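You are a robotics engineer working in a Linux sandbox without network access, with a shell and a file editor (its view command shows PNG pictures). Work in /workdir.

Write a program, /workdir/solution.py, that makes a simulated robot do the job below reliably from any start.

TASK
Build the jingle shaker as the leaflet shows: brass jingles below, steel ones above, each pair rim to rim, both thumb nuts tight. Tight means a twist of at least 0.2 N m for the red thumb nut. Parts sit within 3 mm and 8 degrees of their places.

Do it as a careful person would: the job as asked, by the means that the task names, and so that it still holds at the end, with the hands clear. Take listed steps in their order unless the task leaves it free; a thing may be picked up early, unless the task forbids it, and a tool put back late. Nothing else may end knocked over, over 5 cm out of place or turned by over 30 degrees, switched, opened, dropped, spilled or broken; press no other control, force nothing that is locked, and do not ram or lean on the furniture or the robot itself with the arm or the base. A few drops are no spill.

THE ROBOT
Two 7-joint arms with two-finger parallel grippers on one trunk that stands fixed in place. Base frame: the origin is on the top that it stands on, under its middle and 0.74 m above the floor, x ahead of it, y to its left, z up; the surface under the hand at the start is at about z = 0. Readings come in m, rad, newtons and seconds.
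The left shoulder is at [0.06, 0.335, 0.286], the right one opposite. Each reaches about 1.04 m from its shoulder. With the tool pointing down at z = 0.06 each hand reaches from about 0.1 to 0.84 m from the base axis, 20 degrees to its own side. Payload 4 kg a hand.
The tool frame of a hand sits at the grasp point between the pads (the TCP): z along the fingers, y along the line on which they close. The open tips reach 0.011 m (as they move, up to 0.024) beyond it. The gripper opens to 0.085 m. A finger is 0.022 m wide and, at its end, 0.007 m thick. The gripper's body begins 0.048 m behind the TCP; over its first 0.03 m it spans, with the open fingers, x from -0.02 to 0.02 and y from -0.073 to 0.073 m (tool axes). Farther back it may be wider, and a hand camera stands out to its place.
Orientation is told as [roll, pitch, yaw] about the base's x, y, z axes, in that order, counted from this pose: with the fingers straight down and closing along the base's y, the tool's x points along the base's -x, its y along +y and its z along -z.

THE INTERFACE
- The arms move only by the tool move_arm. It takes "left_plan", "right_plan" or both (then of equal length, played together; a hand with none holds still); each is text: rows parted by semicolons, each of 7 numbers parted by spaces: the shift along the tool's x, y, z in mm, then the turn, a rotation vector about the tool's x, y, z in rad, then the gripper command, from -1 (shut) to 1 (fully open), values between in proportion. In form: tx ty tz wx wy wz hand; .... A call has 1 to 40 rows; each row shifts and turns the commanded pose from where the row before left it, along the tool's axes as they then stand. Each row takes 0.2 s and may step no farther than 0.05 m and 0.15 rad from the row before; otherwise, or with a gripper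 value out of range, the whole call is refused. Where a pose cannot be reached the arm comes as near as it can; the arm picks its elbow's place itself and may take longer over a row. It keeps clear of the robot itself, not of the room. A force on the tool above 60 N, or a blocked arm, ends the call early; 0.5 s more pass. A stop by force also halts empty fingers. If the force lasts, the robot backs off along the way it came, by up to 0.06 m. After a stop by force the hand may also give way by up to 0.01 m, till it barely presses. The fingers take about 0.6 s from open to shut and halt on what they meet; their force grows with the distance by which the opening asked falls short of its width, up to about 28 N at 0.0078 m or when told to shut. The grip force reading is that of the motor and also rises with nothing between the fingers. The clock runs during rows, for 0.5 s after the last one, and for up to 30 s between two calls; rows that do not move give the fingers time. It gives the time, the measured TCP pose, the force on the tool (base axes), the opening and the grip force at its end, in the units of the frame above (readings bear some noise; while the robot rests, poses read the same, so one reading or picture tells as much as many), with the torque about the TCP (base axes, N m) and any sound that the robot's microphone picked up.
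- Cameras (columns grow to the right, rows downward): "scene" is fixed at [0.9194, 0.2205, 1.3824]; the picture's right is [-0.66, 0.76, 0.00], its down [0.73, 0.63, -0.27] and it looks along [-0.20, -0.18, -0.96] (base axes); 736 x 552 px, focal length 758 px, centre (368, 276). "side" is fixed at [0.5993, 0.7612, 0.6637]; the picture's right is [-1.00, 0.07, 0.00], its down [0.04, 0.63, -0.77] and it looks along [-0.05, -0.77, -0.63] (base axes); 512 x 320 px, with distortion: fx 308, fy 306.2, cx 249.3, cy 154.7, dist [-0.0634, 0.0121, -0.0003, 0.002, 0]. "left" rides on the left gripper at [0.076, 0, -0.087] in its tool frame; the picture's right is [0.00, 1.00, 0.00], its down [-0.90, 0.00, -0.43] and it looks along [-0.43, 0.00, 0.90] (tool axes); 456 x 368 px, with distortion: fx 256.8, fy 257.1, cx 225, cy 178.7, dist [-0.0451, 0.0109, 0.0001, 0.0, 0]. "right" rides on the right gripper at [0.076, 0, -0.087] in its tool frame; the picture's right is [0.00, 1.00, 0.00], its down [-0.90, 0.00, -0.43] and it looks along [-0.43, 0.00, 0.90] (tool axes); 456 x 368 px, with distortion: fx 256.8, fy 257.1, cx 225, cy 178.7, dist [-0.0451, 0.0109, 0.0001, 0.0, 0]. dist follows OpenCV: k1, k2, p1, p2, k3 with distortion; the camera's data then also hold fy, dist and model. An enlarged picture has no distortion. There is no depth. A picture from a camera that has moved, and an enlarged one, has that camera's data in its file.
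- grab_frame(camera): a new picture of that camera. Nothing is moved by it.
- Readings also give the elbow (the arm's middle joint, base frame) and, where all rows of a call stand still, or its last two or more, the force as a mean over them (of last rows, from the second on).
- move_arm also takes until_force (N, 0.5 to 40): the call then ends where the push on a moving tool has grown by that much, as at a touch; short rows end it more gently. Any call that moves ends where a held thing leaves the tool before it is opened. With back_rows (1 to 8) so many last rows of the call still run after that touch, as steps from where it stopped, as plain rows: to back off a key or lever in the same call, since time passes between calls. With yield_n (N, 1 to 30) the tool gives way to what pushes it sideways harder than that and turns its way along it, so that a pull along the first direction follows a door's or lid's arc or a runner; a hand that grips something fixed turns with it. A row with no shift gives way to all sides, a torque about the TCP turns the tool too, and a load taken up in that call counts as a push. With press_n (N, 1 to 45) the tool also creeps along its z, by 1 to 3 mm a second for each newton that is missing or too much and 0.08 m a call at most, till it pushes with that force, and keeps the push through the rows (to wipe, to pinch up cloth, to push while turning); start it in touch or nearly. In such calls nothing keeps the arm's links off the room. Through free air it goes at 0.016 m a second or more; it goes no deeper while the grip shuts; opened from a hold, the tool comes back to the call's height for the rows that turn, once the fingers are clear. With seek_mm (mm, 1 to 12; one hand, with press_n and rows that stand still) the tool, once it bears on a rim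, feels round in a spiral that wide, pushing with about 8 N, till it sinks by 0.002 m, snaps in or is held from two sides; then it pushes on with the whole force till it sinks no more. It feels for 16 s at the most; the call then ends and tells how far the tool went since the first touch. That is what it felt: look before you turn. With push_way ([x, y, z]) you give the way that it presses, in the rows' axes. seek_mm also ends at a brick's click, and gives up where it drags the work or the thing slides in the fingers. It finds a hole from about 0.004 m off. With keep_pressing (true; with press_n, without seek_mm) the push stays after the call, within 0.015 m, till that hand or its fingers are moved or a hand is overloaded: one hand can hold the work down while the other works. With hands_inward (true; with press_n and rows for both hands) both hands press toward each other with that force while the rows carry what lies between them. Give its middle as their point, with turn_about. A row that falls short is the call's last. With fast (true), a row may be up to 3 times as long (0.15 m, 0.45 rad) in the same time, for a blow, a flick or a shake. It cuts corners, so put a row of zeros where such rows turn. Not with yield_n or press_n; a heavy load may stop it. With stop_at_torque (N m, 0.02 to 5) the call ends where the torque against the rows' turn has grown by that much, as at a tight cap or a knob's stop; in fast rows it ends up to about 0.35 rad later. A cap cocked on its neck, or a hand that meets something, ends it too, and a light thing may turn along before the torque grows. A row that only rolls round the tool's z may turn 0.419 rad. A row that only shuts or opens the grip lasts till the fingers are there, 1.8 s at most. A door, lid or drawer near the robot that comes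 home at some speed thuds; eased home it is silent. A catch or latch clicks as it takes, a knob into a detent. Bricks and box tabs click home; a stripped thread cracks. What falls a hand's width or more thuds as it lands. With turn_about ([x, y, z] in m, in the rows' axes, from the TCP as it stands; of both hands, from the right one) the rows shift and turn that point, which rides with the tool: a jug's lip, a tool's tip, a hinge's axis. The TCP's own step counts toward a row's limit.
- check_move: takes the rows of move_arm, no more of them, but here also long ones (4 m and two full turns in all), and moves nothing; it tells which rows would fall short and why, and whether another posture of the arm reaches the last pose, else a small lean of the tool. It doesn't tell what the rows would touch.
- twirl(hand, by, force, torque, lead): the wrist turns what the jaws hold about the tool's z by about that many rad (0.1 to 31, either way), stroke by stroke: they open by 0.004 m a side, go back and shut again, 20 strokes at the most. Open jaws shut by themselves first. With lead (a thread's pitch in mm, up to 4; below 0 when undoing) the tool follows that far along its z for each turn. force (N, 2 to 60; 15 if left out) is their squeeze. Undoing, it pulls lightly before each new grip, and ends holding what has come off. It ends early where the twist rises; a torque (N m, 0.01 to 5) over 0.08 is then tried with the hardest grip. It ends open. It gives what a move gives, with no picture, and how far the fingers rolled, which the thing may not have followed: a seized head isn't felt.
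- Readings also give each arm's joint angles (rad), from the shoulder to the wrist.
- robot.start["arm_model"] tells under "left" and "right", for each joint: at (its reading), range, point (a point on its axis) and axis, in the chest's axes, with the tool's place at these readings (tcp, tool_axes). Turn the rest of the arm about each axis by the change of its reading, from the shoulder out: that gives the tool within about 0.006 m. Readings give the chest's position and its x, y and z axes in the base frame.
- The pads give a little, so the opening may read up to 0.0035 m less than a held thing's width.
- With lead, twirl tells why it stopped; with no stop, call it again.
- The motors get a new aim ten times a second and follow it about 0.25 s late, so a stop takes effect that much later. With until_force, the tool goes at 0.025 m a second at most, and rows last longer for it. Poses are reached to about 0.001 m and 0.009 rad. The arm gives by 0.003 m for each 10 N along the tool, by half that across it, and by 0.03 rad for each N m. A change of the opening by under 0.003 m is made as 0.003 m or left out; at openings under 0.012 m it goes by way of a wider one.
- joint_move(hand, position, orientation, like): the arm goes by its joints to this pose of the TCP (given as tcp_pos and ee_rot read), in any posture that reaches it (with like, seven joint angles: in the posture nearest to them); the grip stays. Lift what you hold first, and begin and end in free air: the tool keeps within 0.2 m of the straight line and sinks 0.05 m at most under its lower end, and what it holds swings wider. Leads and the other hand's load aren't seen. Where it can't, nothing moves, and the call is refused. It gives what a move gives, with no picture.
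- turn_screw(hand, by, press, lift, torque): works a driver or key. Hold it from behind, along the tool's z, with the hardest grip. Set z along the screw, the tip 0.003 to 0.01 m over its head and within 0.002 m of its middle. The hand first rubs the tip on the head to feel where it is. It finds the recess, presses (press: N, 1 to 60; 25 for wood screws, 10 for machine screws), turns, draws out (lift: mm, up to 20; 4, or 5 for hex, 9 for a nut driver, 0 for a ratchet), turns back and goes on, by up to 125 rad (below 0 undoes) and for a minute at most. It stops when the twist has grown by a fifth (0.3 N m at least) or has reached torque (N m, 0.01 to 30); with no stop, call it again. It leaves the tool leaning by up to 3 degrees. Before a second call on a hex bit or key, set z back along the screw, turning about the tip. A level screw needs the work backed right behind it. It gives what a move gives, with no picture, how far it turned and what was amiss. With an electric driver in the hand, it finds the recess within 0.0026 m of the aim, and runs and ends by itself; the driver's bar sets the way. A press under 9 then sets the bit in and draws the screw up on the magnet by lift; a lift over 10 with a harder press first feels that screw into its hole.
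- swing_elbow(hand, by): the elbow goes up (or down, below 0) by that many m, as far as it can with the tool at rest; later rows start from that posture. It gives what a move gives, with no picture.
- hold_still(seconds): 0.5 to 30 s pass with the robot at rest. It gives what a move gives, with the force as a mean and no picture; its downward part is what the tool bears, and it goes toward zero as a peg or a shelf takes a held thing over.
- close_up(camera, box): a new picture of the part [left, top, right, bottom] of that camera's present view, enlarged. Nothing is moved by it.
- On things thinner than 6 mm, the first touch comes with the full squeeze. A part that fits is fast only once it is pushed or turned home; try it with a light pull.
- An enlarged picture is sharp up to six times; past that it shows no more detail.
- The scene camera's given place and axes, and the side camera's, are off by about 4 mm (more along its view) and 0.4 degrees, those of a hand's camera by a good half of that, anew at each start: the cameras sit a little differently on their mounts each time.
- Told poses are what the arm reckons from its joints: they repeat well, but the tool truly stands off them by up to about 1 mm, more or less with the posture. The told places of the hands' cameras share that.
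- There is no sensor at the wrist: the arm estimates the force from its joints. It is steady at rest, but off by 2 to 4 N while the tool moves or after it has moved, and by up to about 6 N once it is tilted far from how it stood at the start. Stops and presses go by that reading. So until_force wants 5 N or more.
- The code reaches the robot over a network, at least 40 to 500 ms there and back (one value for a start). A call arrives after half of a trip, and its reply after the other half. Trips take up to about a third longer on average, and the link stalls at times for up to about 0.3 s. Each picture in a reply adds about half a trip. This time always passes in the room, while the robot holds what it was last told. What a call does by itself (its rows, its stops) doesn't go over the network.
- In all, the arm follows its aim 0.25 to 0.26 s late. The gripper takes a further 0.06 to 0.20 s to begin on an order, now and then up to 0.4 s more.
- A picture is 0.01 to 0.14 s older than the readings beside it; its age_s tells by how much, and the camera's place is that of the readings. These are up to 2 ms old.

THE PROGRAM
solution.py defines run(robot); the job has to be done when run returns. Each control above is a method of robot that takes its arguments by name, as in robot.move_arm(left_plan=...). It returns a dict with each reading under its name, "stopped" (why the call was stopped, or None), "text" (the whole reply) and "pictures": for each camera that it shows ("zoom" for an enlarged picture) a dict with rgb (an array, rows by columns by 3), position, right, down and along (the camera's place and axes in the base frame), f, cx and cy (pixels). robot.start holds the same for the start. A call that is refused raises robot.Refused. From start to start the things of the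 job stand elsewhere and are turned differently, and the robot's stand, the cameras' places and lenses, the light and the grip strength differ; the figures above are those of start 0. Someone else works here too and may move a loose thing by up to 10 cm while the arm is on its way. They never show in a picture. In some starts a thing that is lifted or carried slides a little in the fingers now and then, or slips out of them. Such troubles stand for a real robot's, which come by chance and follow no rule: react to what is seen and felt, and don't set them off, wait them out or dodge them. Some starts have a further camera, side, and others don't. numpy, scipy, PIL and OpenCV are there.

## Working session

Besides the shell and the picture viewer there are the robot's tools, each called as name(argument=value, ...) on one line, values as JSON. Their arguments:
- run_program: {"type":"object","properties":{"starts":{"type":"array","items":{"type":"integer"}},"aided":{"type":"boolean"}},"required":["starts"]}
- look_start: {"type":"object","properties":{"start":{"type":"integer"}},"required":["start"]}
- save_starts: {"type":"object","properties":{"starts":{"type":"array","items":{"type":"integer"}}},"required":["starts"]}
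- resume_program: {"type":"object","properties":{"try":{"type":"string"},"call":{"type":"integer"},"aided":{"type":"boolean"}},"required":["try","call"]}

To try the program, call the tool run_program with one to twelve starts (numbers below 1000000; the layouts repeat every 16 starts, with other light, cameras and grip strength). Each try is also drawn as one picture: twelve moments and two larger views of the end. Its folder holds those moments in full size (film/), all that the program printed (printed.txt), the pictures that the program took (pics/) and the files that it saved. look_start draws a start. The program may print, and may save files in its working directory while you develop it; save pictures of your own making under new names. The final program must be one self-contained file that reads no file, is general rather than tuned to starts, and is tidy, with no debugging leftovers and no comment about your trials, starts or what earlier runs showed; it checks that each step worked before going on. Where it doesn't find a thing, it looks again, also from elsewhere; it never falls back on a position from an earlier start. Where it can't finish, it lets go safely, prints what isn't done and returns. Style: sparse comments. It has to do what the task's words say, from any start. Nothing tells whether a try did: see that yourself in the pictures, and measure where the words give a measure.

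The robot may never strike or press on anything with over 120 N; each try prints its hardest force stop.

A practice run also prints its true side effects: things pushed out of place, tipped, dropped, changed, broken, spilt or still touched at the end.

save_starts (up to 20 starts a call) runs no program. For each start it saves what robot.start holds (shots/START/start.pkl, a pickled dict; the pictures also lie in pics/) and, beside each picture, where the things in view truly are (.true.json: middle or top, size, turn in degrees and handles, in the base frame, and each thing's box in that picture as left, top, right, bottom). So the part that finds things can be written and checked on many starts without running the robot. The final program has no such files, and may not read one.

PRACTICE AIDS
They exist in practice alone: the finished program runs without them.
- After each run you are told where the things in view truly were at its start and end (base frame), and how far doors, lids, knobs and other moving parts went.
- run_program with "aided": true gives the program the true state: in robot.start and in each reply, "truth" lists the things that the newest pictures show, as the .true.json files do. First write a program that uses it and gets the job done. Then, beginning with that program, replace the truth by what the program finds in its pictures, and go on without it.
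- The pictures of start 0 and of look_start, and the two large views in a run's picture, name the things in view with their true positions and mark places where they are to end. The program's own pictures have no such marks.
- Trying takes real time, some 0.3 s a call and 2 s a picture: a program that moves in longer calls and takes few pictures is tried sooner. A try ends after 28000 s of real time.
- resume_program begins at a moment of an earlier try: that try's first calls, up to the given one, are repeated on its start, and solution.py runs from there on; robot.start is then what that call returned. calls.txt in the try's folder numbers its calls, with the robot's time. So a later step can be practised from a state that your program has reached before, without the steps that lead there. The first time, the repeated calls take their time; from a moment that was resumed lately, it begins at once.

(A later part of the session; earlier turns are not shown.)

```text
truly, at the start (base frame, m): shaker frame middle [0.456, -0.044, 0.051], turned -147.0 degrees; brass jingle middle [0.631, -0.416, 0.025], turned 177.0 degrees; brass jingle middle [0.635, -0.341, 0.025], turned 177.0 degrees; brass jingle middle [0.639, -0.265, 0.025], turned 177.0 degrees; brass jingle middle [0.555, -0.412, 0.021], turned 177.0 degrees; brass jingle middle [0.559, -0.336, 0.021], turned 177.0 degrees; brass jingle middle [0.563, -0.26, 0.021], turned 177.0 degrees; shaker spacer middle [0.564, 0.126, 0.013], turned -1.0 degrees; shaker spacer middle [0.656, 0.258, 0.022], turned 121.0 degrees; yellow shaker rail middle [0.513, 0.317, 0.026], turned 175.0 degrees; steel jingle middle [0.479, -0.408, 0.025], turned 177.0 degrees; steel jingle middle [0.483, -0.332, 0.025], turned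 177.0 degrees; steel jingle middle [0.488, -0.256, 0.025], turned 177.0 degrees; steel jingle middle [0.403, -0.404, 0.021], turned 177.0 degrees; steel jingle middle [0.407, -0.328, 0.021], turned 177.0 degrees; steel jingle middle [0.412, -0.252, 0.021], turned 177.0 degrees
truly, at the end (base frame, m): shaker frame middle [0.457, -0.043, 0.051], turned -148.0 degrees; brass jingle middle [0.449, -0.049, 0.021], turned 176.0 degrees; brass jingle middle [0.496, -0.02, 0.021], turned 178.0 degrees; brass jingle middle [0.543, 0.01, 0.021], turned 177.0 degrees; brass jingle middle [0.448, -0.048, 0.026], turned 176.0 degrees; brass jingle middle [0.496, -0.019, 0.026], turned 173.0 degrees; brass jingle middle [0.544, 0.011, 0.026], turned 177.0 degrees; shaker spacer middle [0.588, 0.038, 0.031], turned -2.0 degrees; shaker spacer middle [0.404, -0.076, 0.067], turned 124.0 degrees; yellow shaker rail middle [0.495, -0.02, 0.049], turned -148.0 degrees; steel jingle middle [0.448, -0.049, 0.057], turned 178.0 degrees; steel jingle middle [0.496, -0.02, 0.057], turned 178.0 degrees; steel jingle middle [0.544, 0.01, 0.057], turned 174.0 degrees; steel jingle middle [0.449, -0.048, 0.062], turned 177.0 degrees; steel jingle middle [0.496, -0.018, 0.062], turned 177.0 degrees; steel jingle middle [0.544, 0.01, 0.062], turned -169.0 degrees
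 Tz -0.01 w 0.0269 29.6 q [ 0.6  1.   0.1  0.9 -0.1  1.3 -0.2] ed 4 gap 102  
    r 1180.1 [0.5868 0.0375 0.1182] e [-0.6 -0.5 -0.6] [-4  2  3] F [-0.7 -0.3  1.4] Tz 0.02 w 0.0364 0.1 q [ 0.3  1.1 -0.8  0.9  0.7  1.4  0.7] ed 108 gap 115  
    r 1183.6 [0.5871 0.0374 0.1185] e [-0.3 -0.6 -0.3] [-2  3  3] F [0.6 0.5 1.3] Tz 0.02 w 0.0269 29.6 q [ 0.7  1.   0.3  0.9 -0.2  1.3 -0.5] ed 30 gap 96  
    r 1186.4 [0.5872 0.0379 0.1185] e [-0.2 -0.1 -0.1] [-4 -4  3] F [0.2 0.  1.4] Tz -0.06 w 0.0356 0.0 q [ 0.3  1.2 -1.1  0.9  1.   1.5  1. ] ed 157 gap 117  
    r 1190.4 [0.5869 0.0376 0.1184] e [-0.5 -0.4 -0.2] [  1   3 184] F [-0.8 -0.4  1.6] Tz -0.22 w 0.0269 29.7 q [ 0.7  1.   0.2  0.9 -0.2  1.3 -0.7] ed 20 gap 98 stopped in row 7 (right hand): the torque grew by the amount asked; the commanded pose is  
    r 1192.6 [0.5879 0.0383 0.1186] e [ 0.5  0.3 -0. ] [-1 -2 11] F [-0.4 -0.4  0. ] Tz -0.08 w 0.0364 0.1 q [ 0.3  1.1 -0.7  0.9  0.7  1.4  0.2] ed 106 gap 115  
    r 1194.2 [0.5878 0.0384 0.1188] e [0.4 0.4 0.2] [ -1  -1 581] F [0.2 0.2 0.4] Tz -0.21 w 0.0263 29.6 q [ 0.4  1.1 -0.7  0.9  0.6  1.4  0.2] ed 105 gap 115 stopped in row 3 (right hand): the torque grew by the amount asked; the commanded pose is  
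NOTE proofs 2 0.0003
    r 1195.6 [0.5878 0.0384 0.1187] e [ 0.   0.  -0.1] [0 0 0] F [ 0.4 -0.3  0. ] Tz -0.12 w 0.0356 0.1 q [ 0.4  1.1 -0.7  0.9  0.6  1.4  0.2] ed 105 gap 115  
    r 1196.9 [0.5875 0.0384 0.1397] e [-0.3  0.  -0.2] [0 0 0] F [-0.7 -0.3  0.6] Tz -0.01 w 0.0356 0.0 q [ 0.4  1.  -0.7  0.9  0.6  1.4  0.2] ed 101 gap 115  
  FIT nut #179 nut red score 0.95 [588.2  37.8 105.6] d [0.8 1.  0.3] tilt 0.3 
    l 1198.7 [ 0.3381 -0.1165  0.0266] e [0.  0.6 0.1] [ 2 -3  1] F [1.2 1.4 1.1] Tz 0.15 w 0.0375 0.1 q [ 0.9  0.9 -0.2  1.6  0.3  0.8  1.4] ed 50 gap 30  
    l 1201.4 [ 0.3378 -0.1164  0.14  ] e [-0.3  0.7  0.4] [ 1 -2  2] F [ 1.1 -1.  -1.3] Tz -0.1 w 0.0375 0.1 q [ 0.8  0.7 -0.3  1.5  0.2  1.   1.4] ed 51 gap 40  
  travel left [0.47 0.42 0.39] cost 20.7 6
    l 1212.4 [0.469  0.4204 0.3883] e [-1.   0.4 -1.7] [ 0  2 -2] F [ 1.3  0.5 -0.1] Tz 0.12 w 0.0375 0.0 q [ 0.6  0.5  1.4  1.3 -0.5  1.7  0.5] ed 160 gap 49  
  elbow 0.1007 [0.5875 0.0384 0.1398]
  elbow 0.0484 [0.5876 0.0385 0.14  ]
  travel right [ 0.47 -0.42  0.39] cost 0.0 1
    r 1217.5 [ 0.4718 -0.421   0.3893] e [ 1.8 -1.  -0.7] [-2  5  2] F [0.3 0.8 1.1] Tz -0.12 w 0.0356 0.0 q [-0.2  0.3 -0.   1.3  0.   1.6  0. ] ed 3 gap 132  
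The shaker is built and both nuts are tight.

start 10: the program ran to its end; ended at 930 s after 527 calls; force stops 0; side effects: sh rail green is still touched; picture: runs/021_start10/film.png
truly, at the start (base frame, m): shaker frame middle [0.434, 0.04, 0.051], turned -147.0 degrees; brass jingle middle [0.828, -0.12, 0.025], turned -128.0 degrees; brass jingle middle [0.769, -0.073, 0.025], turned -128.0 degrees; brass jingle middle [0.709, -0.026, 0.025], turned -128.0 degrees; brass jingle middle [0.781, -0.18, 0.021], turned -128.0 degrees; brass jingle middle [0.722, -0.133, 0.021], turned -128.0 degrees; brass jingle middle [0.662, -0.085, 0.021], turned -128.0 degrees; shaker spacer middle [0.391, 0.225, 0.013], turned 28.0 degrees; shaker spacer middle [0.372, 0.276, 0.022], turned 89.0 degrees; yellow shaker rail middle [0.213, 0.247, 0.026], turned -131.0 degrees; steel jingle middle [0.734, -0.239, 0.025], turned -128.0 degrees; steel jingle middle [0.675, -0.192, 0.025], turned -128.0 degrees; steel jingle middle [0.615, -0.145, 0.025], turned -128.0 degrees; steel jingle middle [0.687, -0.299, 0.021], turned -128.0 degrees; steel jingle middle [0.628, -0.252, 0.021], turned -128.0 degrees; steel jingle middle [0.568, -0.205, 0.021], turned -128.0 degrees
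truly, at the end (base frame, m): shaker frame middle [0.435, 0.04, 0.051], turned -147.0 degrees; brass jingle middle [0.426, 0.033, 0.021], turned -127.0 degrees; brass jingle middle [0.472, 0.065, 0.021], turned -140.0 degrees; brass jingle middle [0.519, 0.095, 0.021], turned -125.0 degrees; brass jingle middle [0.426, 0.033, 0.026], turned -125.0 degrees; brass jingle middle [0.472, 0.065, 0.026], turned -126.0 degrees; brass jingle middle [0.519, 0.094, 0.026], turned -126.0 degrees; shaker spacer middle [0.382, 0.006, 0.031], turned 31.0 degrees; shaker spacer middle [0.563, 0.124, 0.067], turned 92.0 degrees; yellow shaker rail middle [0.473, 0.065, 0.049], turned -147.0 degrees; steel jingle middle [0.425, 0.033, 0.057], turned -124.0 degrees; steel jingle middle [0.472, 0.066, 0.057], turned -125.0 degrees; steel jingle middle [0.519, 0.096, 0.057], turned -125.0 degrees; steel jingle middle [0.425, 0.034, 0.062], turned -125.0 degrees; steel jingle middle [0.472, 0.064, 0.062], turned -124.0 degrees; steel jingle middle [0.519, 0.095, 0.062], turned -124.0 degrees
0.5 -2. ] Tz 0.14 w 0.0455 0.0 q [ 1.2  1.1 -0.4  0.9  0.4  1.2 -0.7] ed 63 gap 21  
    r 893.2 [0.1803 0.3139 0.0444] e [-0.3  0.1 -0.3] [0 0 0] F [ 1.2  0.  -1.2] Tz 0.14 w 0.0319 33.3 q [ 1.2  1.1 -0.4  0.9  0.4  1.2 -0.7] ed 63 gap 21  
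    r 894.9 [0.1802 0.3137 0.0652] e [-0.4 -0.1  0.5] [1 2 0] F [ 0.8  1.2 -1.4] Tz 0.0 w 0.0319 33.7 q [ 1.2  1.1 -0.4  0.9  0.4  1.2 -0.7] ed 61 gap 24  
  travel left [0.47 0.42 0.39] cost 0.0 1
    l 897.4 [0.4701 0.4193 0.3896] e [ 0.1 -0.7 -0.4] [2 2 0] F [-1.9 -2.   1.4] Tz -0.24 w 0.056 0.1 q [-0.3  0.3 -0.2  1.3  0.   1.6 -0. ] ed 14 gap 415  
  travel right [0.553  0.0667 0.1757] cost 28.9 6
    r 898.9 [0.1799 0.3135 0.1114] e [-373.1  246.8  -64.3] [ -1   2 267] F [-0.1  0.4 -0.7] Tz -0.04 w 0.0319 33.4 q [ 1.2  1.  -0.4  0.9  0.4  1.3 -0.7] ed 59 gap 28  
Setback: the right arm did not get where it was sent
    r 902.9 [0.18   0.3136 0.1118] e [  0.1   0.1 -29.1] [ 2 -1  0] F [ 0.4 -0.1 -0.1] Tz -0.04 w 0.0319 33.3 q [ 1.2  1.  -0.4  0.9  0.4  1.3 -0.7] ed 59 gap 29  
Setback: the right arm did not get where it was sent
    r 906.8 [0.18   0.3136 0.1118] e [  0.    0.  -28.9] [0 0 0] F [ 0.4  0.  -0.1] Tz -0.05 w 0.0319 33.3 q [ 1.2  1.  -0.4  0.9  0.4  1.3 -0.7] ed 59 gap 29  
Setback: the right arm did not get where it was sent
    r 910.7 [0.18   0.3136 0.1118] e [  0.    0.  -28.9] [0 0 0] F [0.4 0.  0. ] Tz -0.06 w 0.0319 33.6 q [ 1.2  1.  -0.4  0.9  0.4  1.3 -0.7] ed 59 gap 29  
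Setback: the right arm did not get where it was sent
    r 914.6 [0.18   0.3136 0.1118] e [  0.    0.  -28.9] [0 0 0] F [ 0.5 -0.1 -0.1] Tz -0.07 w 0.0319 33.5 q [ 1.2  1.  -0.4  0.9  0.4  1.3 -0.7] ed 59 gap 29  
Setback: the right arm did not get where it was sent
    r 918.5 [0.18   0.3136 0.1118] e [  0.    0.  -28.9] [0 0 0] F [ 0.5 -0.1  0. ] Tz -0.06 w 0.0319 34.1 q [ 1.2  1.  -0.4  0.9  0.4  1.3 -0.7] ed 59 gap 29  
Setback: the right arm did not get where it was sent
    r 922.4 [0.18   0.3136 0.1118] e [  0.    0.  -28.9] [0 0 0] F [ 0.5 -0.1  0. ] Tz -0.05 w 0.0319 32.9 q [ 1.2  1.  -0.4  0.9  0.4  1.3 -0.7] ed 59 gap 29  
    r 926.2 [0.18   0.3136 0.1118] e [  0.    0.  -28.9] [0 0 0] F [ 0.5 -0.1  0. ] Tz -0.05 w 0.0319 33.6 q [ 1.2  1.  -0.4  0.9  0.4  1.3 -0.7] ed 59 gap 29  
    r 930.3 [0.18   0.3136 0.1118] e [  0.    0.  -28.9] [0 0 0] F [ 0.5 -0.1  0. ] Tz -0.07 w 0.0319 33.2 q [ 1.2  1.  -0.4  0.9  0.4  1.3 -0.7] ed 59 gap 29  
Not done. Parts not put on: green rail, red nut, red nut. Nuts not tight: 2.

start 13: the program ran to its end; ended at 1340 s after 782 calls; force stops 0; side effects: none; picture: runs/021_start13/film.png
truly, at the start (base frame, m): shaker frame middle [0.47, -0.11, 0.051], turned -167.0 degrees; brass jingle middle [0.621, -0.45, 0.025], turned 170.0 degrees; brass jingle middle [0.634, -0.376, 0.025], turned 170.0 degrees; brass jingle middle [0.647, -0.301, 0.025], turned 170.0 degrees; brass jingle middle [0.546, -0.437, 0.021], turned 170.0 degrees; brass jingle middle [0.559, -0.362, 0.021], turned 170.0 degrees; brass jingle middle [0.573, -0.288, 0.021], turned 170.0 degrees; shaker spacer middle [0.649, 0.025, 0.013], turned 116.0 degrees; shaker spacer middle [0.632, 0.233, 0.022], turned 137.0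 degrees; yellow shaker rail middle [0.545, 0.286, 0.026], turned 178.0 degrees; steel jingle middle [0.471, -0.424, 0.025], turned 170.0 degrees; steel jingle middle [0.485, -0.349, 0.025], turned 170.0 degrees; steel jingle middle [0.498, -0.274, 0.025], turned 170.0 degrees; steel jingle middle [0.397, -0.411, 0.021], turned 170.0 degrees; steel jingle middle [0.41, -0.336, 0.021], turned 170.0 degrees; steel jingle middle [0.423, -0.261, 0.021], turned 170.0 degrees
truly, at the end (base frame, m): shaker frame middle [0.475, -0.109, 0.051], turned -167.0 degrees; brass jingle middle [0.465, -0.112, 0.021], turned 169.0 degrees; brass jingle middle [0.519, -0.1, 0.021], turned 166.0 degrees; brass jingle middle [0.574, -0.087, 0.021], turned 162.0 degrees; brass jingle middle [0.464, -0.112, 0.026], turned 169.0 degrees; brass jingle middle [0.519, -0.1, 0.026], turned 167.0 degrees; brass jingle middle [0.574, -0.088, 0.026], turned 178.0 degrees; shaker spacer middle [0.413, -0.123, 0.031], turned 156.0 degrees; shaker spacer middle [0.624, -0.075, 0.067], turned 136.0 degrees; yellow shaker rail middle [0.519, -0.1, 0.049], turned -167.0 degrees; steel jingle middle [0.465, -0.111, 0.057], turned 169.0 degrees; steel jingle middle [0.519, -0.1, 0.057], turned 167.0 degrees; steel jingle middle [0.574, -0.087, 0.057], turned 169.0 degrees; steel jingle middle [0.464, -0.112, 0.062], turned 169.0 degrees; steel jingle middle [0.519, -0.099, 0.062], turned 168.0 degrees; steel jingle middle [0.574, -0.087, 0.062], turned 162.0 degrees
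-0.0742  0.1187] e [ 0.2  0.1 -0.3] [0 1 4] F [-0.7 -1.2  1.5] Tz 0.02 w 0.0395 0.1 q [ 0.4  0.9  0.   1.1 -0.   1.2  0.1] ed 2 gap 58  
    r 1313.4 [ 0.6247 -0.0742  0.1194] e [0.1 0.1 0.4] [-4 -2 -2] F [ 0.3  0.1 -0.9] Tz 0.02 w 0.0364 0.0 q [ 0.3  0.9 -0.3  1.1  0.2  1.2  0.3] ed 42 gap 62  
    r 1315.3 [ 0.6245 -0.074   0.1194] e [-0.1  0.3  0.4] [-2 -2  5] F [ 0.7 -2.2  0.1] Tz 0.15 w 0.0268 27.6 q [ 0.6  0.9  0.3  1.1 -0.3  1.2 -0.2] ed 44 gap 53  
    r 1317.4 [ 0.625  -0.0749  0.1197] e [ 0.4 -0.6  0.8] [3 1 2] F [-0.5 -1.   0. ] Tz -0.06 w 0.0359 0.0 q [ 0.2  1.  -0.5  1.   0.4  1.2  0.6] ed 82 gap 65  
    r 1319.7 [ 0.6248 -0.0743  0.1191] e [0.2 0.  0.2] [  5   0 604] F [-0.7  0.1 -0.9] Tz -0.02 w 0.0268 27.8 q [ 0.5  0.9  0.2  1.1 -0.2  1.2 -0. ] ed 30 gap 55 stopped in row 4 (right hand): the torque grew by the amount asked; the commanded pose is  
    r 1321.6 [ 0.625  -0.0749  0.1183] e [ 0.4 -0.6 -0.3] [-1  1 10] F [ 0.9 -1.  -0.2] Tz -0.11 w 0.0356 0.2 q [ 0.4  0.9 -0.2  1.1  0.1  1.2  0.3] ed 26 gap 61  
    r 1323.3 [ 0.6249 -0.0749  0.1186] e [ 0.3 -0.6 -0. ] [  1   3 542] F [-0.1 -0.2 -0.1] Tz -0.23 w 0.0265 27.3 q [ 0.4  0.9 -0.1  1.1  0.1  1.2  0.2] ed 25 gap 61 stopped in row 4 (right hand): the torque grew by the amount asked; the commanded pose is  
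NOTE proofs 2 0.0004
    r 1324.9 [ 0.6248 -0.0749  0.1185] e [-0.1  0.  -0.1] [0 0 2] F [ 0.3 -0.9  0. ] Tz 0.02 w 0.0356 0.1 q [ 0.4  0.9 -0.1  1.1  0.1  1.2  0.2] ed 25 gap 61  
    r 1326.2 [ 0.6248 -0.0751  0.1399] e [-0.1 -0.2  0. ] [0 0 2] F [-0.2 -0.5 -2.7] Tz 0.03 w 0.0356 0.0 q [ 0.4  0.9 -0.1  1.   0.1  1.2  0.2] ed 25 gap 62  
  FIT nut #195 nut red score 0.94 [624.7 -75.  105.4] d [0.8 0.3 0. ] tilt 0.3 
    l 1328.2 [ 0.3348 -0.1402  0.0266] e [ 0.1 -0.  -0.2] [-4 -2 -2] F [ 0.8 -1.4  0.8] Tz 0.0 w 0.0377 0.1 q [ 1.3  0.9  0.2  1.6  0.1  0.7 -1.4] ed 27 gap 60  
    l 1330.9 [ 0.3347 -0.1399  0.1416] e [0.  0.3 0.3] [-4 -2 -2] F [ 1.2 -2.3  1.6] Tz -0.12 w 0.0377 0.1 q [ 1.3  0.7  0.2  1.5  0.1  1.  -1.4] ed 22 gap 77  
  travel left [0.47 0.42 0.39] cost 0.0 1
    l 1337.2 [0.4708 0.4209 0.3889] e [ 0.8  0.9 -1.1] [-1  0  0] F [ 0.5 -2.4  1.1] Tz -0.09 w 0.0377 0.1 q [ 0.1  0.3  0.5  1.3 -0.1  1.6  0.1] ed 35 gap 102  
  travel right [ 0.47 -0.42  0.39] cost 0.0 1
    r 1340.3 [ 0.4714 -0.4212  0.3896] e [ 1.4 -1.2 -0.4] [-2 -2  7] F [-0.4 -0.6 -0.2] Tz 0.02 w 0.0356 0.1 q [-0.1  0.3  0.1  1.3 -0.   1.6  0.1] ed 6 gap 80  
The shaker is built and both nuts are tight.

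start 14: the program ran to its end; ended at 1274 s after 753 calls; force stops 0; side effects: none; picture: runs/021_start14/film.png
truly, at the start (base frame, m): shaker frame middle [0.539, 0.029, 0.051], turned 9.0 degrees; brass jingle middle [0.653, -0.408, 0.025], turned 172.0 degrees; brass jingle middle [0.663, -0.333, 0.025], turned 172.0 degrees; brass jingle middle [0.673, -0.258, 0.025], turned 172.0 degrees; brass jingle middle [0.577, -0.398, 0.021], turned 172.0 degrees; brass jingle middle [0.587, -0.323, 0.021], turned 172.0 degrees; brass jingle middle [0.597, -0.248, 0.021], turned 172.0 degrees; shaker spacer middle [0.625, 0.145, 0.013], turned 23.0 degrees; shaker spacer middle [0.678, 0.286, 0.01], turned -88.0 degrees; yellow shaker rail middle [0.495, 0.379, 0.026], turned -176.0 degrees; steel jingle middle [0.502, -0.388, 0.025], turned 172.0 degrees; steel jingle middle [0.512, -0.313, 0.025], turned 172.0 degrees; steel jingle middle [0.522, -0.238, 0.025], turned 172.0 degrees; steel jingle middle [0.427, -0.378, 0.021], turned 172.0 degrees; steel jingle middle [0.437, -0.303, 0.021], turned 172.0 degrees; steel jingle middle [0.447, -0.228, 0.021], turned 172.0 degrees
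truly, at the end (base frame, m): shaker frame middle [0.54, 0.028, 0.051], turned 8.0 degrees; brass jingle middle [0.552, 0.029, 0.021], turned 164.0 degrees; brass jingle middle [0.496, 0.021, 0.021], turned 163.0 degrees; brass jingle middle [0.44, 0.014, 0.021], turned 161.0 degrees; brass jingle middle [0.552, 0.029, 0.026], turned 164.0 degrees; brass jingle middle [0.497, 0.021, 0.026], turned 162.0 degrees; brass jingle middle [0.441, 0.015, 0.026], turned 164.0 degrees; shaker spacer middle [0.603, 0.036, 0.031], turned 15.0 degrees; shaker spacer middle [0.603, 0.036, 0.067], turned 111.0 degrees; yellow shaker rail middle [0.495, 0.022, 0.049], turned -172.0 degrees; steel jingle middle [0.551, 0.028, 0.057], turned 164.0 degrees; steel jingle middle [0.496, 0.022, 0.057], turned 164.0 degrees; steel jingle middle [0.441, 0.014, 0.057], turned 164.0 degrees; steel jingle middle [0.55, 0.029, 0.062], turned 165.0 degrees; steel jingle middle [0.495, 0.022, 0.062], turned 161.0 degrees; steel jingle middle [0.441, 0.014, 0.062], turned 165.0 degrees
] [4 3 2] F [ 0.5  2.  -1. ] Tz 0.07 w 0.0396 0.1 q [ 1.   0.5  0.2  1.7 -0.2  1.   0. ] ed 31 gap 64  
  FIT nut #187 nut red score 0.90 [388.1   6.2 104.8] d [-0.4  0.5 -5.8] tilt 0.6 
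    r 1249.2 [0.3884 0.0063 0.1366] e [0.3 0.1 0.2] [ 2 -3  1] F [-1.5  1.3  1.2] Tz -0.03 w 0.0396 0.1 q [ 1.   0.6  0.2  1.7 -0.2  0.9  0. ] ed 32 gap 63  
    r 1251.1 [0.3879 0.0066 0.1179] e [-0.2  0.4 -0.5] [0 0 2] F [-0.7  1.2  0.8] Tz 0.12 w 0.0396 0.1 q [ 0.9  0.6  0.2  1.7 -0.2  0.9  0. ] ed 32 gap 61  
    r 1252.5 [0.3887 0.0063 0.1184] e [0.6 0.1 0. ] [-1 -2  1] F [-0.6  2.2 -0.6] Tz -0.11 w 0.0364 0.0 q [ 0.8  0.6 -0.1  1.7  0.   0.8  0.2] ed 13 gap 62  
    r 1254.1 [0.3886 0.0058 0.1184] e [ 0.5 -0.4  0. ] [ -1   2 737] F [-0.4  0.8  0.3] Tz -0.25 w 0.0268 33.8 q [ 0.8  0.6 -0.   1.7  0.   0.9  0.2] ed 6 gap 62 stopped in row 3 (right hand): the torque grew by the amount asked; the commanded pose is  
    r 1255.6 [0.3884 0.0064 0.1184] e [0.3 0.2 0. ] [-2  1 11] F [ 0.   2.  -0.2] Tz -0.07 w 0.0364 0.0 q [0.8 0.6 0.  1.7 0.  0.9 0.2] ed 5 gap 62  
    r 1257.2 [0.3879 0.0064 0.1187] e [-0.2  0.2  0.3] [ -1   2 588] F [-0.9  1.2  0.3] Tz -0.28 w 0.0268 33.8 q [ 0.8  0.6  0.   1.7 -0.   0.9  0.2] ed 4 gap 62 stopped in row 3 (right hand): the torque grew by the amount asked; the commanded pose is  
NOTE proofs 2 0.0
    r 1258.7 [0.3879 0.0067 0.1187] e [0.  0.3 0. ] [0 0 8] F [-0.5  2.  -0.2] Tz 0.01 w 0.0364 0.0 q [ 0.8  0.6  0.   1.7 -0.   0.9  0.2] ed 4 gap 62  
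    r 1260.0 [0.388  0.0069 0.1398] e [0.1 0.5 0.1] [ 2 -1  8] F [-0.4  2.7 -0.3] Tz 0.03 w 0.0364 0.0 q [0.8 0.6 0.  1.7 0.  0.9 0.2] ed 4 gap 64  
  FIT nut #188 nut red score 0.90 [388.4   6.5 104.9] d [-0.2  0.8  0.1] tilt 0.9 
    l 1262.0 [0.6788 0.0468 0.0262] e [ 0.3 -1.3 -0.3] [  2   0 -10] F [1.5 0.4 2.2] Tz -0.02 w 0.0376 0.1 q [ 0.4  1.2 -0.   0.8  0.   1.2 -0.6] ed 10 gap 87  
    l 1264.8 [0.6788 0.0467 0.1397] e [ 0.3 -1.4  0.1] [  2  -2 -10] F [1.1 1.6 1. ] Tz -0.15 w 0.0376 0.1 q [ 0.4  1.1 -0.   0.6  0.   1.4 -0.6] ed 9 gap 92  
  travel left [0.47 0.42 0.39] cost 0.0 1
    l 1270.3 [0.4736 0.4213 0.3901] e [3.6 1.3 0.1] [  0  -2 -11] F [ 2.1 -0.7  2.9] Tz -0.03 w 0.0376 0.3 q [-0.2  0.3  0.   1.3 -0.   1.6  0. ] ed 1 gap 118  
  travel right [ 0.47 -0.42  0.39] cost 0.0 1
    r 1273.6 [ 0.471  -0.4198  0.3895] e [ 1.   0.2 -0.5] [ 0 -2  7] F [-0.3  1.9  0.3] Tz -0.06 w 0.0364 0.0 q [ 0.1  0.3  0.4  1.3 -0.1  1.6  0.1] ed 32 gap 75  
The shaker is built and both nuts are tight.

start 15: the program ran to its end; ended at 1170 s after 706 calls; force stops 0; side effects: none; picture: runs/021_start15/film.png
truly, at the start (base frame, m): shaker frame middle [0.512, -0.043, 0.051], turned 168.0 degrees; brass jingle middle [0.639, -0.527, 0.025], turned 167.0 degrees; brass jingle middle [0.656, -0.453, 0.025], turned 167.0 degrees; brass jingle middle [0.673, -0.378, 0.025], turned 167.0 degrees; brass jingle middle [0.565, -0.51, 0.021], turned 167.0 degrees; brass jingle middle [0.582, -0.436, 0.021], turned 167.0 degrees; brass jingle middle [0.599, -0.361, 0.021], turned 167.0 degrees; shaker spacer middle [0.583, 0.086, 0.013], turned 72.0 degrees; shaker spacer middle [0.677, 0.147, 0.022], turned 5.0 degrees; yellow shaker rail middle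 [0.519, 0.249, 0.026], turned -177.0 degrees; steel jingle middle [0.491, -0.493, 0.025], turned 167.0 degrees; steel jingle middle [0.508, -0.419, 0.025], turned 167.0 degrees; steel jingle middle [0.525, -0.344, 0.025], turned 167.0 degrees; steel jingle middle [0.417, -0.476, 0.021], turned 167.0 degrees; steel jingle middle [0.434, -0.402, 0.021], turned 167.0 degrees; steel jingle middle [0.451, -0.328, 0.021], turned 167.0 degrees
truly, at the end (base frame, m): shaker frame middle [0.516, -0.04, 0.051], turned 167.0 degrees; brass jingle middle [0.506, -0.037, 0.021], turned 170.0 degrees; brass jingle middle [0.56, -0.05, 0.021], turned 169.0 degrees; brass jingle middle [0.615, -0.062, 0.021], turned 170.0 degrees; brass jingle middle [0.506, -0.037, 0.026], turned 169.0 degrees; brass jingle middle [0.56, -0.05, 0.026], turned 175.0 degrees; brass jingle middle [0.614, -0.062, 0.026], turned 171.0 degrees; shaker spacer middle [0.665, -0.073, 0.031], turned 74.0 degrees; shaker spacer middle [0.664, -0.073, 0.067], turned 7.0 degrees; yellow shaker rail middle [0.559, -0.049, 0.049], turned 167.0 degrees; steel jingle middle [0.505, -0.036, 0.057], turned 170.0 degrees; steel jingle middle [0.561, -0.05, 0.057], turned 171.0 degrees; steel jingle middle [0.615, -0.062, 0.057], turned 170.0 degrees; steel jingle middle [0.505, -0.038, 0.062], turned 170.0 degrees; steel jingle middle [0.56, -0.05, 0.062], turned 170.0 degrees; steel jingle middle [0.614, -0.063, 0.062], turned 171.0 degrees
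] Tz 0.01 w 0.0396 0.0 q [ 0.4  1.   0.1  0.8 -0.1  1.4 -0. ] ed 10 gap 55  
  FIT nut #174 nut red score 0.96 [664.9 -73.3 105.2] d [ 0.9  3.5 -5.5] tilt 0.2 
    r 1146.0 [ 0.6651 -0.0727  0.1369] e [0.2 0.6 0.1] [-3  1  7] F [0.5 0.3 0.5] Tz 0.22 w 0.0396 0.0 q [ 0.4  1.   0.1  0.8 -0.1  1.3 -0.1] ed 10 gap 54  
    r 1147.9 [ 0.6648 -0.0732  0.1185] e [-0.1  0.1 -0.3] [-4  1 -1] F [-2.3  0.8  0.6] Tz 0.2 w 0.0396 0.1 q [ 0.4  1.   0.1  0.8 -0.1  1.3 -0.1] ed 11 gap 54  
    r 1149.2 [ 0.6651 -0.074   0.1191] e [ 0.2 -0.7  0.3] [3 3 0] F [-0.3  1.8  1.7] Tz 0.07 w 0.0364 0.0 q [ 0.3  1.  -0.2  0.8  0.1  1.3  0.2] ed 26 gap 58  
    r 1150.9 [ 0.6647 -0.0734  0.1187] e [-0.2 -0.1 -0.1] [  6   5 592] F [-1.7 -0.9  1.6] Tz -0.09 w 0.0264 32.4 q [ 0.4  1.  -0.   0.8  0.   1.3  0.1] ed 6 gap 56 stopped in row 3 (right hand): the torque grew by the amount asked; the commanded pose is  
    r 1152.5 [ 0.6652 -0.0734  0.1196] e [ 0.3 -0.1  1. ] [ 1 -2 11] F [-1.2  1.3  1.2] Tz 0.12 w 0.0364 0.1 q [ 0.4  1.  -0.   0.8  0.   1.3  0.2] ed 9 gap 56  
    r 1154.1 [ 0.6648 -0.0732  0.1187] e [-0.1  0.1  0.1] [  2   1 581] F [0.5 1.1 3.5] Tz -0.29 w 0.0268 33.6 q [ 0.4  1.  -0.   0.8  0.   1.3  0.2] ed 9 gap 56 stopped in row 3 (right hand): the torque grew by the amount asked; the commanded pose is  
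NOTE proofs 2 0.0002
    r 1155.7 [ 0.6648 -0.0732  0.1187] e [0. 0. 0.] [0 0 9] F [0.3 0.9 2.9] Tz 0.11 w 0.0356 0.1 q [ 0.4  1.  -0.   0.8  0.   1.3  0.2] ed 9 gap 56  
    r 1157.0 [ 0.6649 -0.0735  0.1402] e [ 0.1 -0.3  0.3] [0 0 9] F [-0.7  1.6  1.4] Tz 0.0 w 0.0356 0.0 q [ 0.4  1.  -0.   0.8  0.   1.3  0.2] ed 8 gap 57  
  FIT nut #175 nut red score 0.94 [665.1 -72.6 104.8] d [ 1.1  4.2 -0.4] tilt 0.4 
    l 1158.9 [ 0.3754 -0.0086  0.0264] e [ 0.3  1.4 -0.4] [0 1 8] F [-1.5 -1.2 -1.2] Tz -0.11 w 0.0376 0.2 q [ 0.9  0.7  0.1  2.   0.3  0.3 -0.9] ed 7 gap 81  
    l 1161.6 [ 0.375  -0.0085  0.141 ] e [-0.1  1.5 -0.3] [ 0 -1  8] F [-0.1 -1.3  1.2] Tz 0.0 w 0.0376 0.1 q [ 0.9  0.5 -0.   1.9  0.2  0.7 -0.8] ed 5 gap 96  
  travel left [0.47 0.42 0.39] cost 0.0 1
    l 1167.1 [0.467  0.4219 0.3896] e [-3.   1.9 -0.4] [0 5 9] F [-0.6 -0.8 -0.4] Tz -0.04 w 0.0376 0.0 q [-0.   0.2  0.3  1.3 -0.1  1.6  0.1] ed 21 gap 105  
  travel right [ 0.47 -0.42  0.39] cost 0.0 1
    r 1170.4 [ 0.4714 -0.4214  0.3907] e [ 1.4 -1.4  0.7] [-2  0  7] F [-2.3 -0.2  0. ] Tz 0.12 w 0.0356 0.0 q [-0.1  0.3  0.2  1.3 -0.   1.6  0.1] ed 12 gap 79  
The shaker is built and both nuts are tight.

start 22: the program ran to its end; ended at 1326 s after 600 calls; force stops 0; side effects: none; picture: runs/021_start22/film.png
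truly, at the start (base frame, m): shaker frame middle [0.458, -0.062, 0.051], turned 32.0 degrees; brass jingle middle [0.581, -0.511, 0.025], turned 174.0 degrees; brass jingle middle [0.59, -0.435, 0.025], turned 174.0 degrees; brass jingle middle [0.598, -0.36, 0.025], turned 174.0 degrees; brass jingle middle [0.506, -0.503, 0.021], turned 174.0 degrees; brass jingle middle [0.514, -0.427, 0.021], turned 174.0 degrees; brass jingle middle [0.522, -0.351, 0.021], turned 174.0 degrees; shaker spacer middle [0.617, 0.078, 0.013], turned -168.0 degrees; shaker spacer middle [0.631, 0.174, 0.022], turned 176.0 degrees; yellow shaker rail middle [0.525, 0.238, 0.026], turned 176.0 degrees; steel jingle middle [0.43, -0.494, 0.025], turned 174.0 degrees; steel jingle middle [0.438, -0.419, 0.025], turned 174.0 degrees; steel jingle middle [0.447, -0.343, 0.025], turned 174.0 degrees; steel jingle middle [0.355, -0.486, 0.021], turned 174.0 degrees; steel jingle middle [0.363, -0.41, 0.021], turned 174.0 degrees; steel jingle middle [0.371, -0.335, 0.021], turned 174.0 degrees
truly, at the end (base frame, m): shaker frame middle [0.46, -0.063, 0.051], turned 32.0 degrees; brass jingle middle [0.469, -0.058, 0.021], turned 177.0 degrees; brass jingle middle [0.422, -0.088, 0.021], turned 173.0 degrees; brass jingle middle [0.375, -0.117, 0.021], turned 175.0 degrees; brass jingle middle [0.47, -0.057, 0.026], turned 176.0 degrees; brass jingle middle [0.422, -0.087, 0.026], turned 175.0 degrees; brass jingle middle [0.374, -0.118, 0.026], turned 176.0 degrees; shaker spacer middle [0.513, -0.029, 0.031], turned -165.0 degrees; shaker spacer middle [0.631, 0.174, 0.022], turned 176.0 degrees; yellow shaker rail middle [0.421, -0.087, 0.049], turned -148.0 degrees; steel jingle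 middle [0.469, -0.057, 0.057], turned -169.0 degrees; steel jingle middle [0.422, -0.087, 0.057], turned 177.0 degrees; steel jingle middle [0.375, -0.117, 0.057], turned 175.0 degrees; steel jingle middle [0.355, -0.486, 0.021], turned 174.0 degrees; steel jingle middle [0.422, -0.087, 0.062], turned 178.0 degrees; steel jingle middle [0.374, -0.116, 0.062], turned 175.0 degrees
0.05  0.34] cost 0.0 1
    r 1284.5 [ 0.5604 -0.0496  0.34  ] e [0.4 0.4 0. ] [ 0  4 -2] F [ 1.3 -1.9  2.5] Tz 0.03 w 0.0515 0.1 q [ 0.7  0.4  0.2  1.3 -0.1  1.2  0.1] ed 23 gap 42  
  travel right [ 0.42 -0.12  0.34] cost 0.0 1
    r 1287.0 [ 0.4197 -0.1201  0.34  ] e [-0.3 -0.1  0. ] [-1 -3 -3] F [ 2.2 -1.8  2.9] Tz -0.15 w 0.0515 0.0 q [ 0.7  0.2  0.2  1.5 -0.1  1.4  0.1] ed 15 gap 44  
  travel right [ 0.47 -0.42  0.39] cost 0.0 1
    r 1290.2 [ 0.4698 -0.4208  0.3901] e [-0.2 -0.8  0.1] [-5 -3  1] F [1.1 0.5 3.7] Tz 0.0 w 0.0515 0.1 q [ 0.2  0.3  0.6  1.3 -0.1  1.6  0.2] ed 44 gap 46  
survey True (0.9657174944877625, array([ 0.4225, -0.0875,  0.    ]), 0.5499999999999998) True
loose green 0.94 (0.528 0.310); steel 0.38 (0.360 -0.490); steel 0.43 (0.100 0.352); steel 0.40 (0.100 0.320); steel 0.38 (0.023 0.352); steel 0.37 (0.038 0.295); steel 0.39 (0.025 0.330); steel 0.38 (0.050 0.372); steel 0.33 (0.070 0.312); steel 0.59 (0.093 -0.345); steel 0.43 (0.055 -0.355); steel 0.40 (0.065 -0.323); steel 0.39 (0.388 -0.683); black 0.89 (0.588 0.190); black 0.89 (0.630 0.177); black 0.63 (0.380 -0.158); black 0.61 (0.475 -0.098); black 0.60 (0.428 -0.130); black 0.49 (0.530 -0.060); black 0.48 (0.328 -0.180); black 0.43 (0.685 0.137); black 0.42 (0.508 -0.075); black 0.41 (0.063 -0.413); black 0.42 (0.063 0.342); black 0.41 (0.035 0.257); black 0.33 (0.080 0.282); black 0.30 (0.410 0.352); black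 0.35 (0.580 0.102); black 0.39 (0.675 0.092); black 0.38 (0.403 -0.280); black 0.32 (0.383 -0.278); black 0.44 (0.358 -0.088); black 0.40 (0.325 -0.110); black 0.39 (0.295 -0.195); black 0.47 (0.090 -0.383); black 0.44 (0.198 -0.293); black 0.30 (0.080 -0.400); black 0.38 (0.555 -0.038); black 0.37 (0.593 -0.013); black 0.35 (0.575 -0.025); black 0.31 (0.623 0.077); black 0.40 (0.575 -0.303); black 0.40 (0.390 0.102); black 0.53 (0.125 -0.318); red 0.86 (0.685 0.112); red 0.82 (0.465 0.132);
  travel left [ 0.128 -0.345  0.147] cost 164.0 6
    l 1317.3 [ 0.1547 -0.285   0.1658] e [26.7 60.  18.8] [  0 -17  16] F [ 0.7  0.  -0.9] Tz -0.07 w 0.0565 0.1 q [ 1.4  0.9  0.1  0.9 -0.3  1.4 -1.3] ed 8 gap 87  
Setback: the left arm did not get where it was sent
  travel left [0.47 0.42 0.39] cost 20.6 6
    l 1325.6 [0.4712 0.4181 0.3912] e [ 1.2 -1.9  1.2] [3 5 0] F [ 0.4  0.1 -0.6] Tz 0.0 w 0.0565 0.0 q [ 0.2  0.3  0.6  1.3 -0.2  1.6  0.2] ed 51 gap 142  
Not done. Parts not put on: steel dome, black spacer, black spacer, green rail, red nut, red nut. Nuts not tight: 2.

start 18: the program ran to its end; ended at 1815 s after 852 calls; force stops 0; side effects: none; picture: runs/021_start18/film.png
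truly, at the start (base frame, m): shaker frame middle [0.488, -0.05, 0.051], turned 93.0 degrees; brass jingle middle [0.669, -0.439, 0.025], turned 179.0 degrees; brass jingle middle [0.669, -0.363, 0.025], turned 179.0 degrees; brass jingle middle [0.67, -0.287, 0.025], turned 179.0 degrees; brass jingle middle [0.593, -0.438, 0.021], turned 179.0 degrees; brass jingle middle [0.593, -0.362, 0.021], turned 179.0 degrees; brass jingle middle [0.594, -0.286, 0.021], turned 179.0 degrees; shaker spacer middle [0.648, 0.065, 0.013], turned 114.0 degrees; shaker spacer middle [0.7, 0.336, 0.01], turned 97.0 degrees; yellow shaker rail middle [0.522, 0.293, 0.026], turned -176.0 degrees; steel jingle middle [0.517, -0.437, 0.025], turned 179.0 degrees; steel jingle middle [0.517, -0.361, 0.025], turned 179.0 degrees; steel jingle middle [0.518, -0.285, 0.025], turned 179.0 degrees; steel jingle middle [0.441, -0.436, 0.021], turned 179.0 degrees; steel jingle middle [0.441, -0.36, 0.021], turned 179.0 degrees; steel jingle middle [0.442, -0.284, 0.021], turned 179.0 degrees
truly, at the end (base frame, m): shaker frame middle [0.492, -0.049, 0.051], turned 92.0 degrees; brass jingle middle [0.492, -0.038, 0.021], turned -134.0 degrees; brass jingle middle [0.495, -0.094, 0.021], turned -134.0 degrees; brass jingle middle [0.497, -0.15, 0.021], turned 147.0 degrees; brass jingle middle [0.491, -0.039, 0.026], turned -149.0 degrees; brass jingle middle [0.493, -0.094, 0.026], turned -149.0 degrees; brass jingle middle [0.496, -0.15, 0.026], turned 151.0 degrees; shaker spacer middle [0.489, 0.013, 0.031], turned 102.0 degrees; shaker spacer middle [0.49, 0.014, 0.067], turned 136.0 degrees; yellow shaker rail middle [0.493, -0.095, 0.049], turned 92.0 degrees; steel jingle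 middle [0.491, -0.038, 0.057], turned 151.0 degrees; steel jingle middle [0.493, -0.094, 0.057], turned 136.0 degrees; steel jingle middle [0.496, -0.15, 0.057], turned 148.0 degrees; steel jingle middle [0.491, -0.038, 0.062], turned 166.0 degrees; steel jingle middle [0.494, -0.094, 0.062], turned -180.0 degrees; steel jingle middle [0.496, -0.151, 0.062], turned 164.0 degrees
 q [ 0.4  0.5  0.2  1.7 -0.1  0.9  0.1] ed 23 gap 73  
  FIT nut #207 nut red score 0.96 [ 499.2 -202.4  104.8] d [ 1.4 -0.3 -5.7] tilt 0.3 
    r 1785.2 [ 0.499  -0.2024  0.136 ] e [-0.2 -0.  -0.4] [-2 -1  5] F [-1.6  2.8 -0.9] Tz -0.31 w 0.0396 0.0 q [ 0.4  0.5  0.2  1.7 -0.1  0.9  0.1] ed 23 gap 71  
    r 1787.4 [ 0.4985 -0.2022  0.1182] e [-0.7  0.2 -0.2] [-2 -1  5] F [-1.4  3.3 -0.4] Tz 0.03 w 0.0396 0.1 q [ 0.4  0.6  0.2  1.8 -0.1  0.8  0.1] ed 23 gap 69  
    r 1789.1 [ 0.4996 -0.2026  0.1184] e [ 0.4 -0.2 -0. ] [5 5 5] F [-0.9  4.1 -0.5] Tz -0.17 w 0.0363 0.1 q [ 0.2  0.6 -0.1  1.7  0.1  0.8  0.4] ed 22 gap 71  
    r 1791.0 [ 0.4988 -0.2024  0.1183] e [-0.4 -0.  -0.1] [  2   5 524] F [-0.2  2.2 -2. ] Tz -0.3 w 0.0269 31.9 q [ 0.3  0.6  0.1  1.7 -0.1  0.8  0.2] ed 11 gap 70 stopped in row 3 (right hand): the torque grew by the amount asked; the commanded pose is  
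    r 1793.0 [ 0.5003 -0.2019  0.1183] e [ 1.1  0.5 -0.1] [2 5 0] F [ 0.4  3.  -1.2] Tz -0.05 w 0.0357 0.0 q [ 0.3  0.6  0.   1.7 -0.   0.8  0.4] ed 3 gap 70  
    r 1795.6 [ 0.5001 -0.2019  0.1182] e [ 0.9  0.5 -0.2] [  3   6 410] F [-0.6  4.2 -2.3] Tz -0.28 w 0.0269 31.7 q [ 0.3  0.6  0.1  1.7 -0.1  0.8  0.2] ed 11 gap 70 stopped in row 4 (right hand): the torque grew by the amount asked; the commanded pose is  
NOTE proofs 2 0.0
    r 1797.4 [ 0.5002 -0.2019  0.1182] e [0.1 0.  0. ] [0 0 5] F [-0.9  3.6 -2.4] Tz -0.15 w 0.0357 0.0 q [ 0.3  0.6  0.1  1.7 -0.1  0.8  0.2] ed 11 gap 70  
    r 1799.0 [ 0.4998 -0.2019  0.1401] e [-0.3  0.   0.1] [ 1 -2  5] F [ 0.2  2.8 -3.4] Tz -0.17 w 0.0357 0.2 q [ 0.3  0.5  0.1  1.7 -0.1  0.9  0.2] ed 10 gap 72  
  FIT nut #208 nut red score 0.92 [ 498.8 -202.5  104.7] d [ 1.  -0.4 -0.1] tilt 0.2 
    l 1801.8 [0.4861 0.0938 0.0267] e [ 0.7 -0.3 -0.1] [1 0 2] F [-0.6  1.4  0.4] Tz 0.01 w 0.0375 0.1 q [ 0.4  0.8  0.   1.8 -0.4  0.5  1.5] ed 3 gap 136  
    l 1804.8 [0.4866 0.0943 0.1411] e [ 1.2  0.2 -0.2] [1 0 2] F [-0.4  0.1 -0.1] Tz -0.01 w 0.0375 0.0 q [ 0.4  0.5  0.1  1.7 -0.3  0.8  1.4] ed 11 gap 142  
  travel left [0.47 0.42 0.39] cost 0.0 1
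    l 1811.8 [0.471  0.4203 0.3903] e [1.  0.3 0.3] [-3  3 -2] F [-0.6 -0.9  0.7] Tz -0.1 w 0.0375 0.1 q [ 0.3  0.3  0.7  1.3 -0.2  1.6  0.2] ed 57 gap 149  
  travel right [ 0.47 -0.42  0.39] cost 0.0 1
    r 1814.8 [ 0.4706 -0.4204  0.3901] e [ 0.6 -0.4  0.1] [ 3 -3  8] F [-1.3  1.1 -2.2] Tz -0.2 w 0.0357 0.1 q [ 0.   0.3  0.3  1.3 -0.1  1.6  0.1] ed 23 gap 81  
The shaker is built and both nuts are tight.
```

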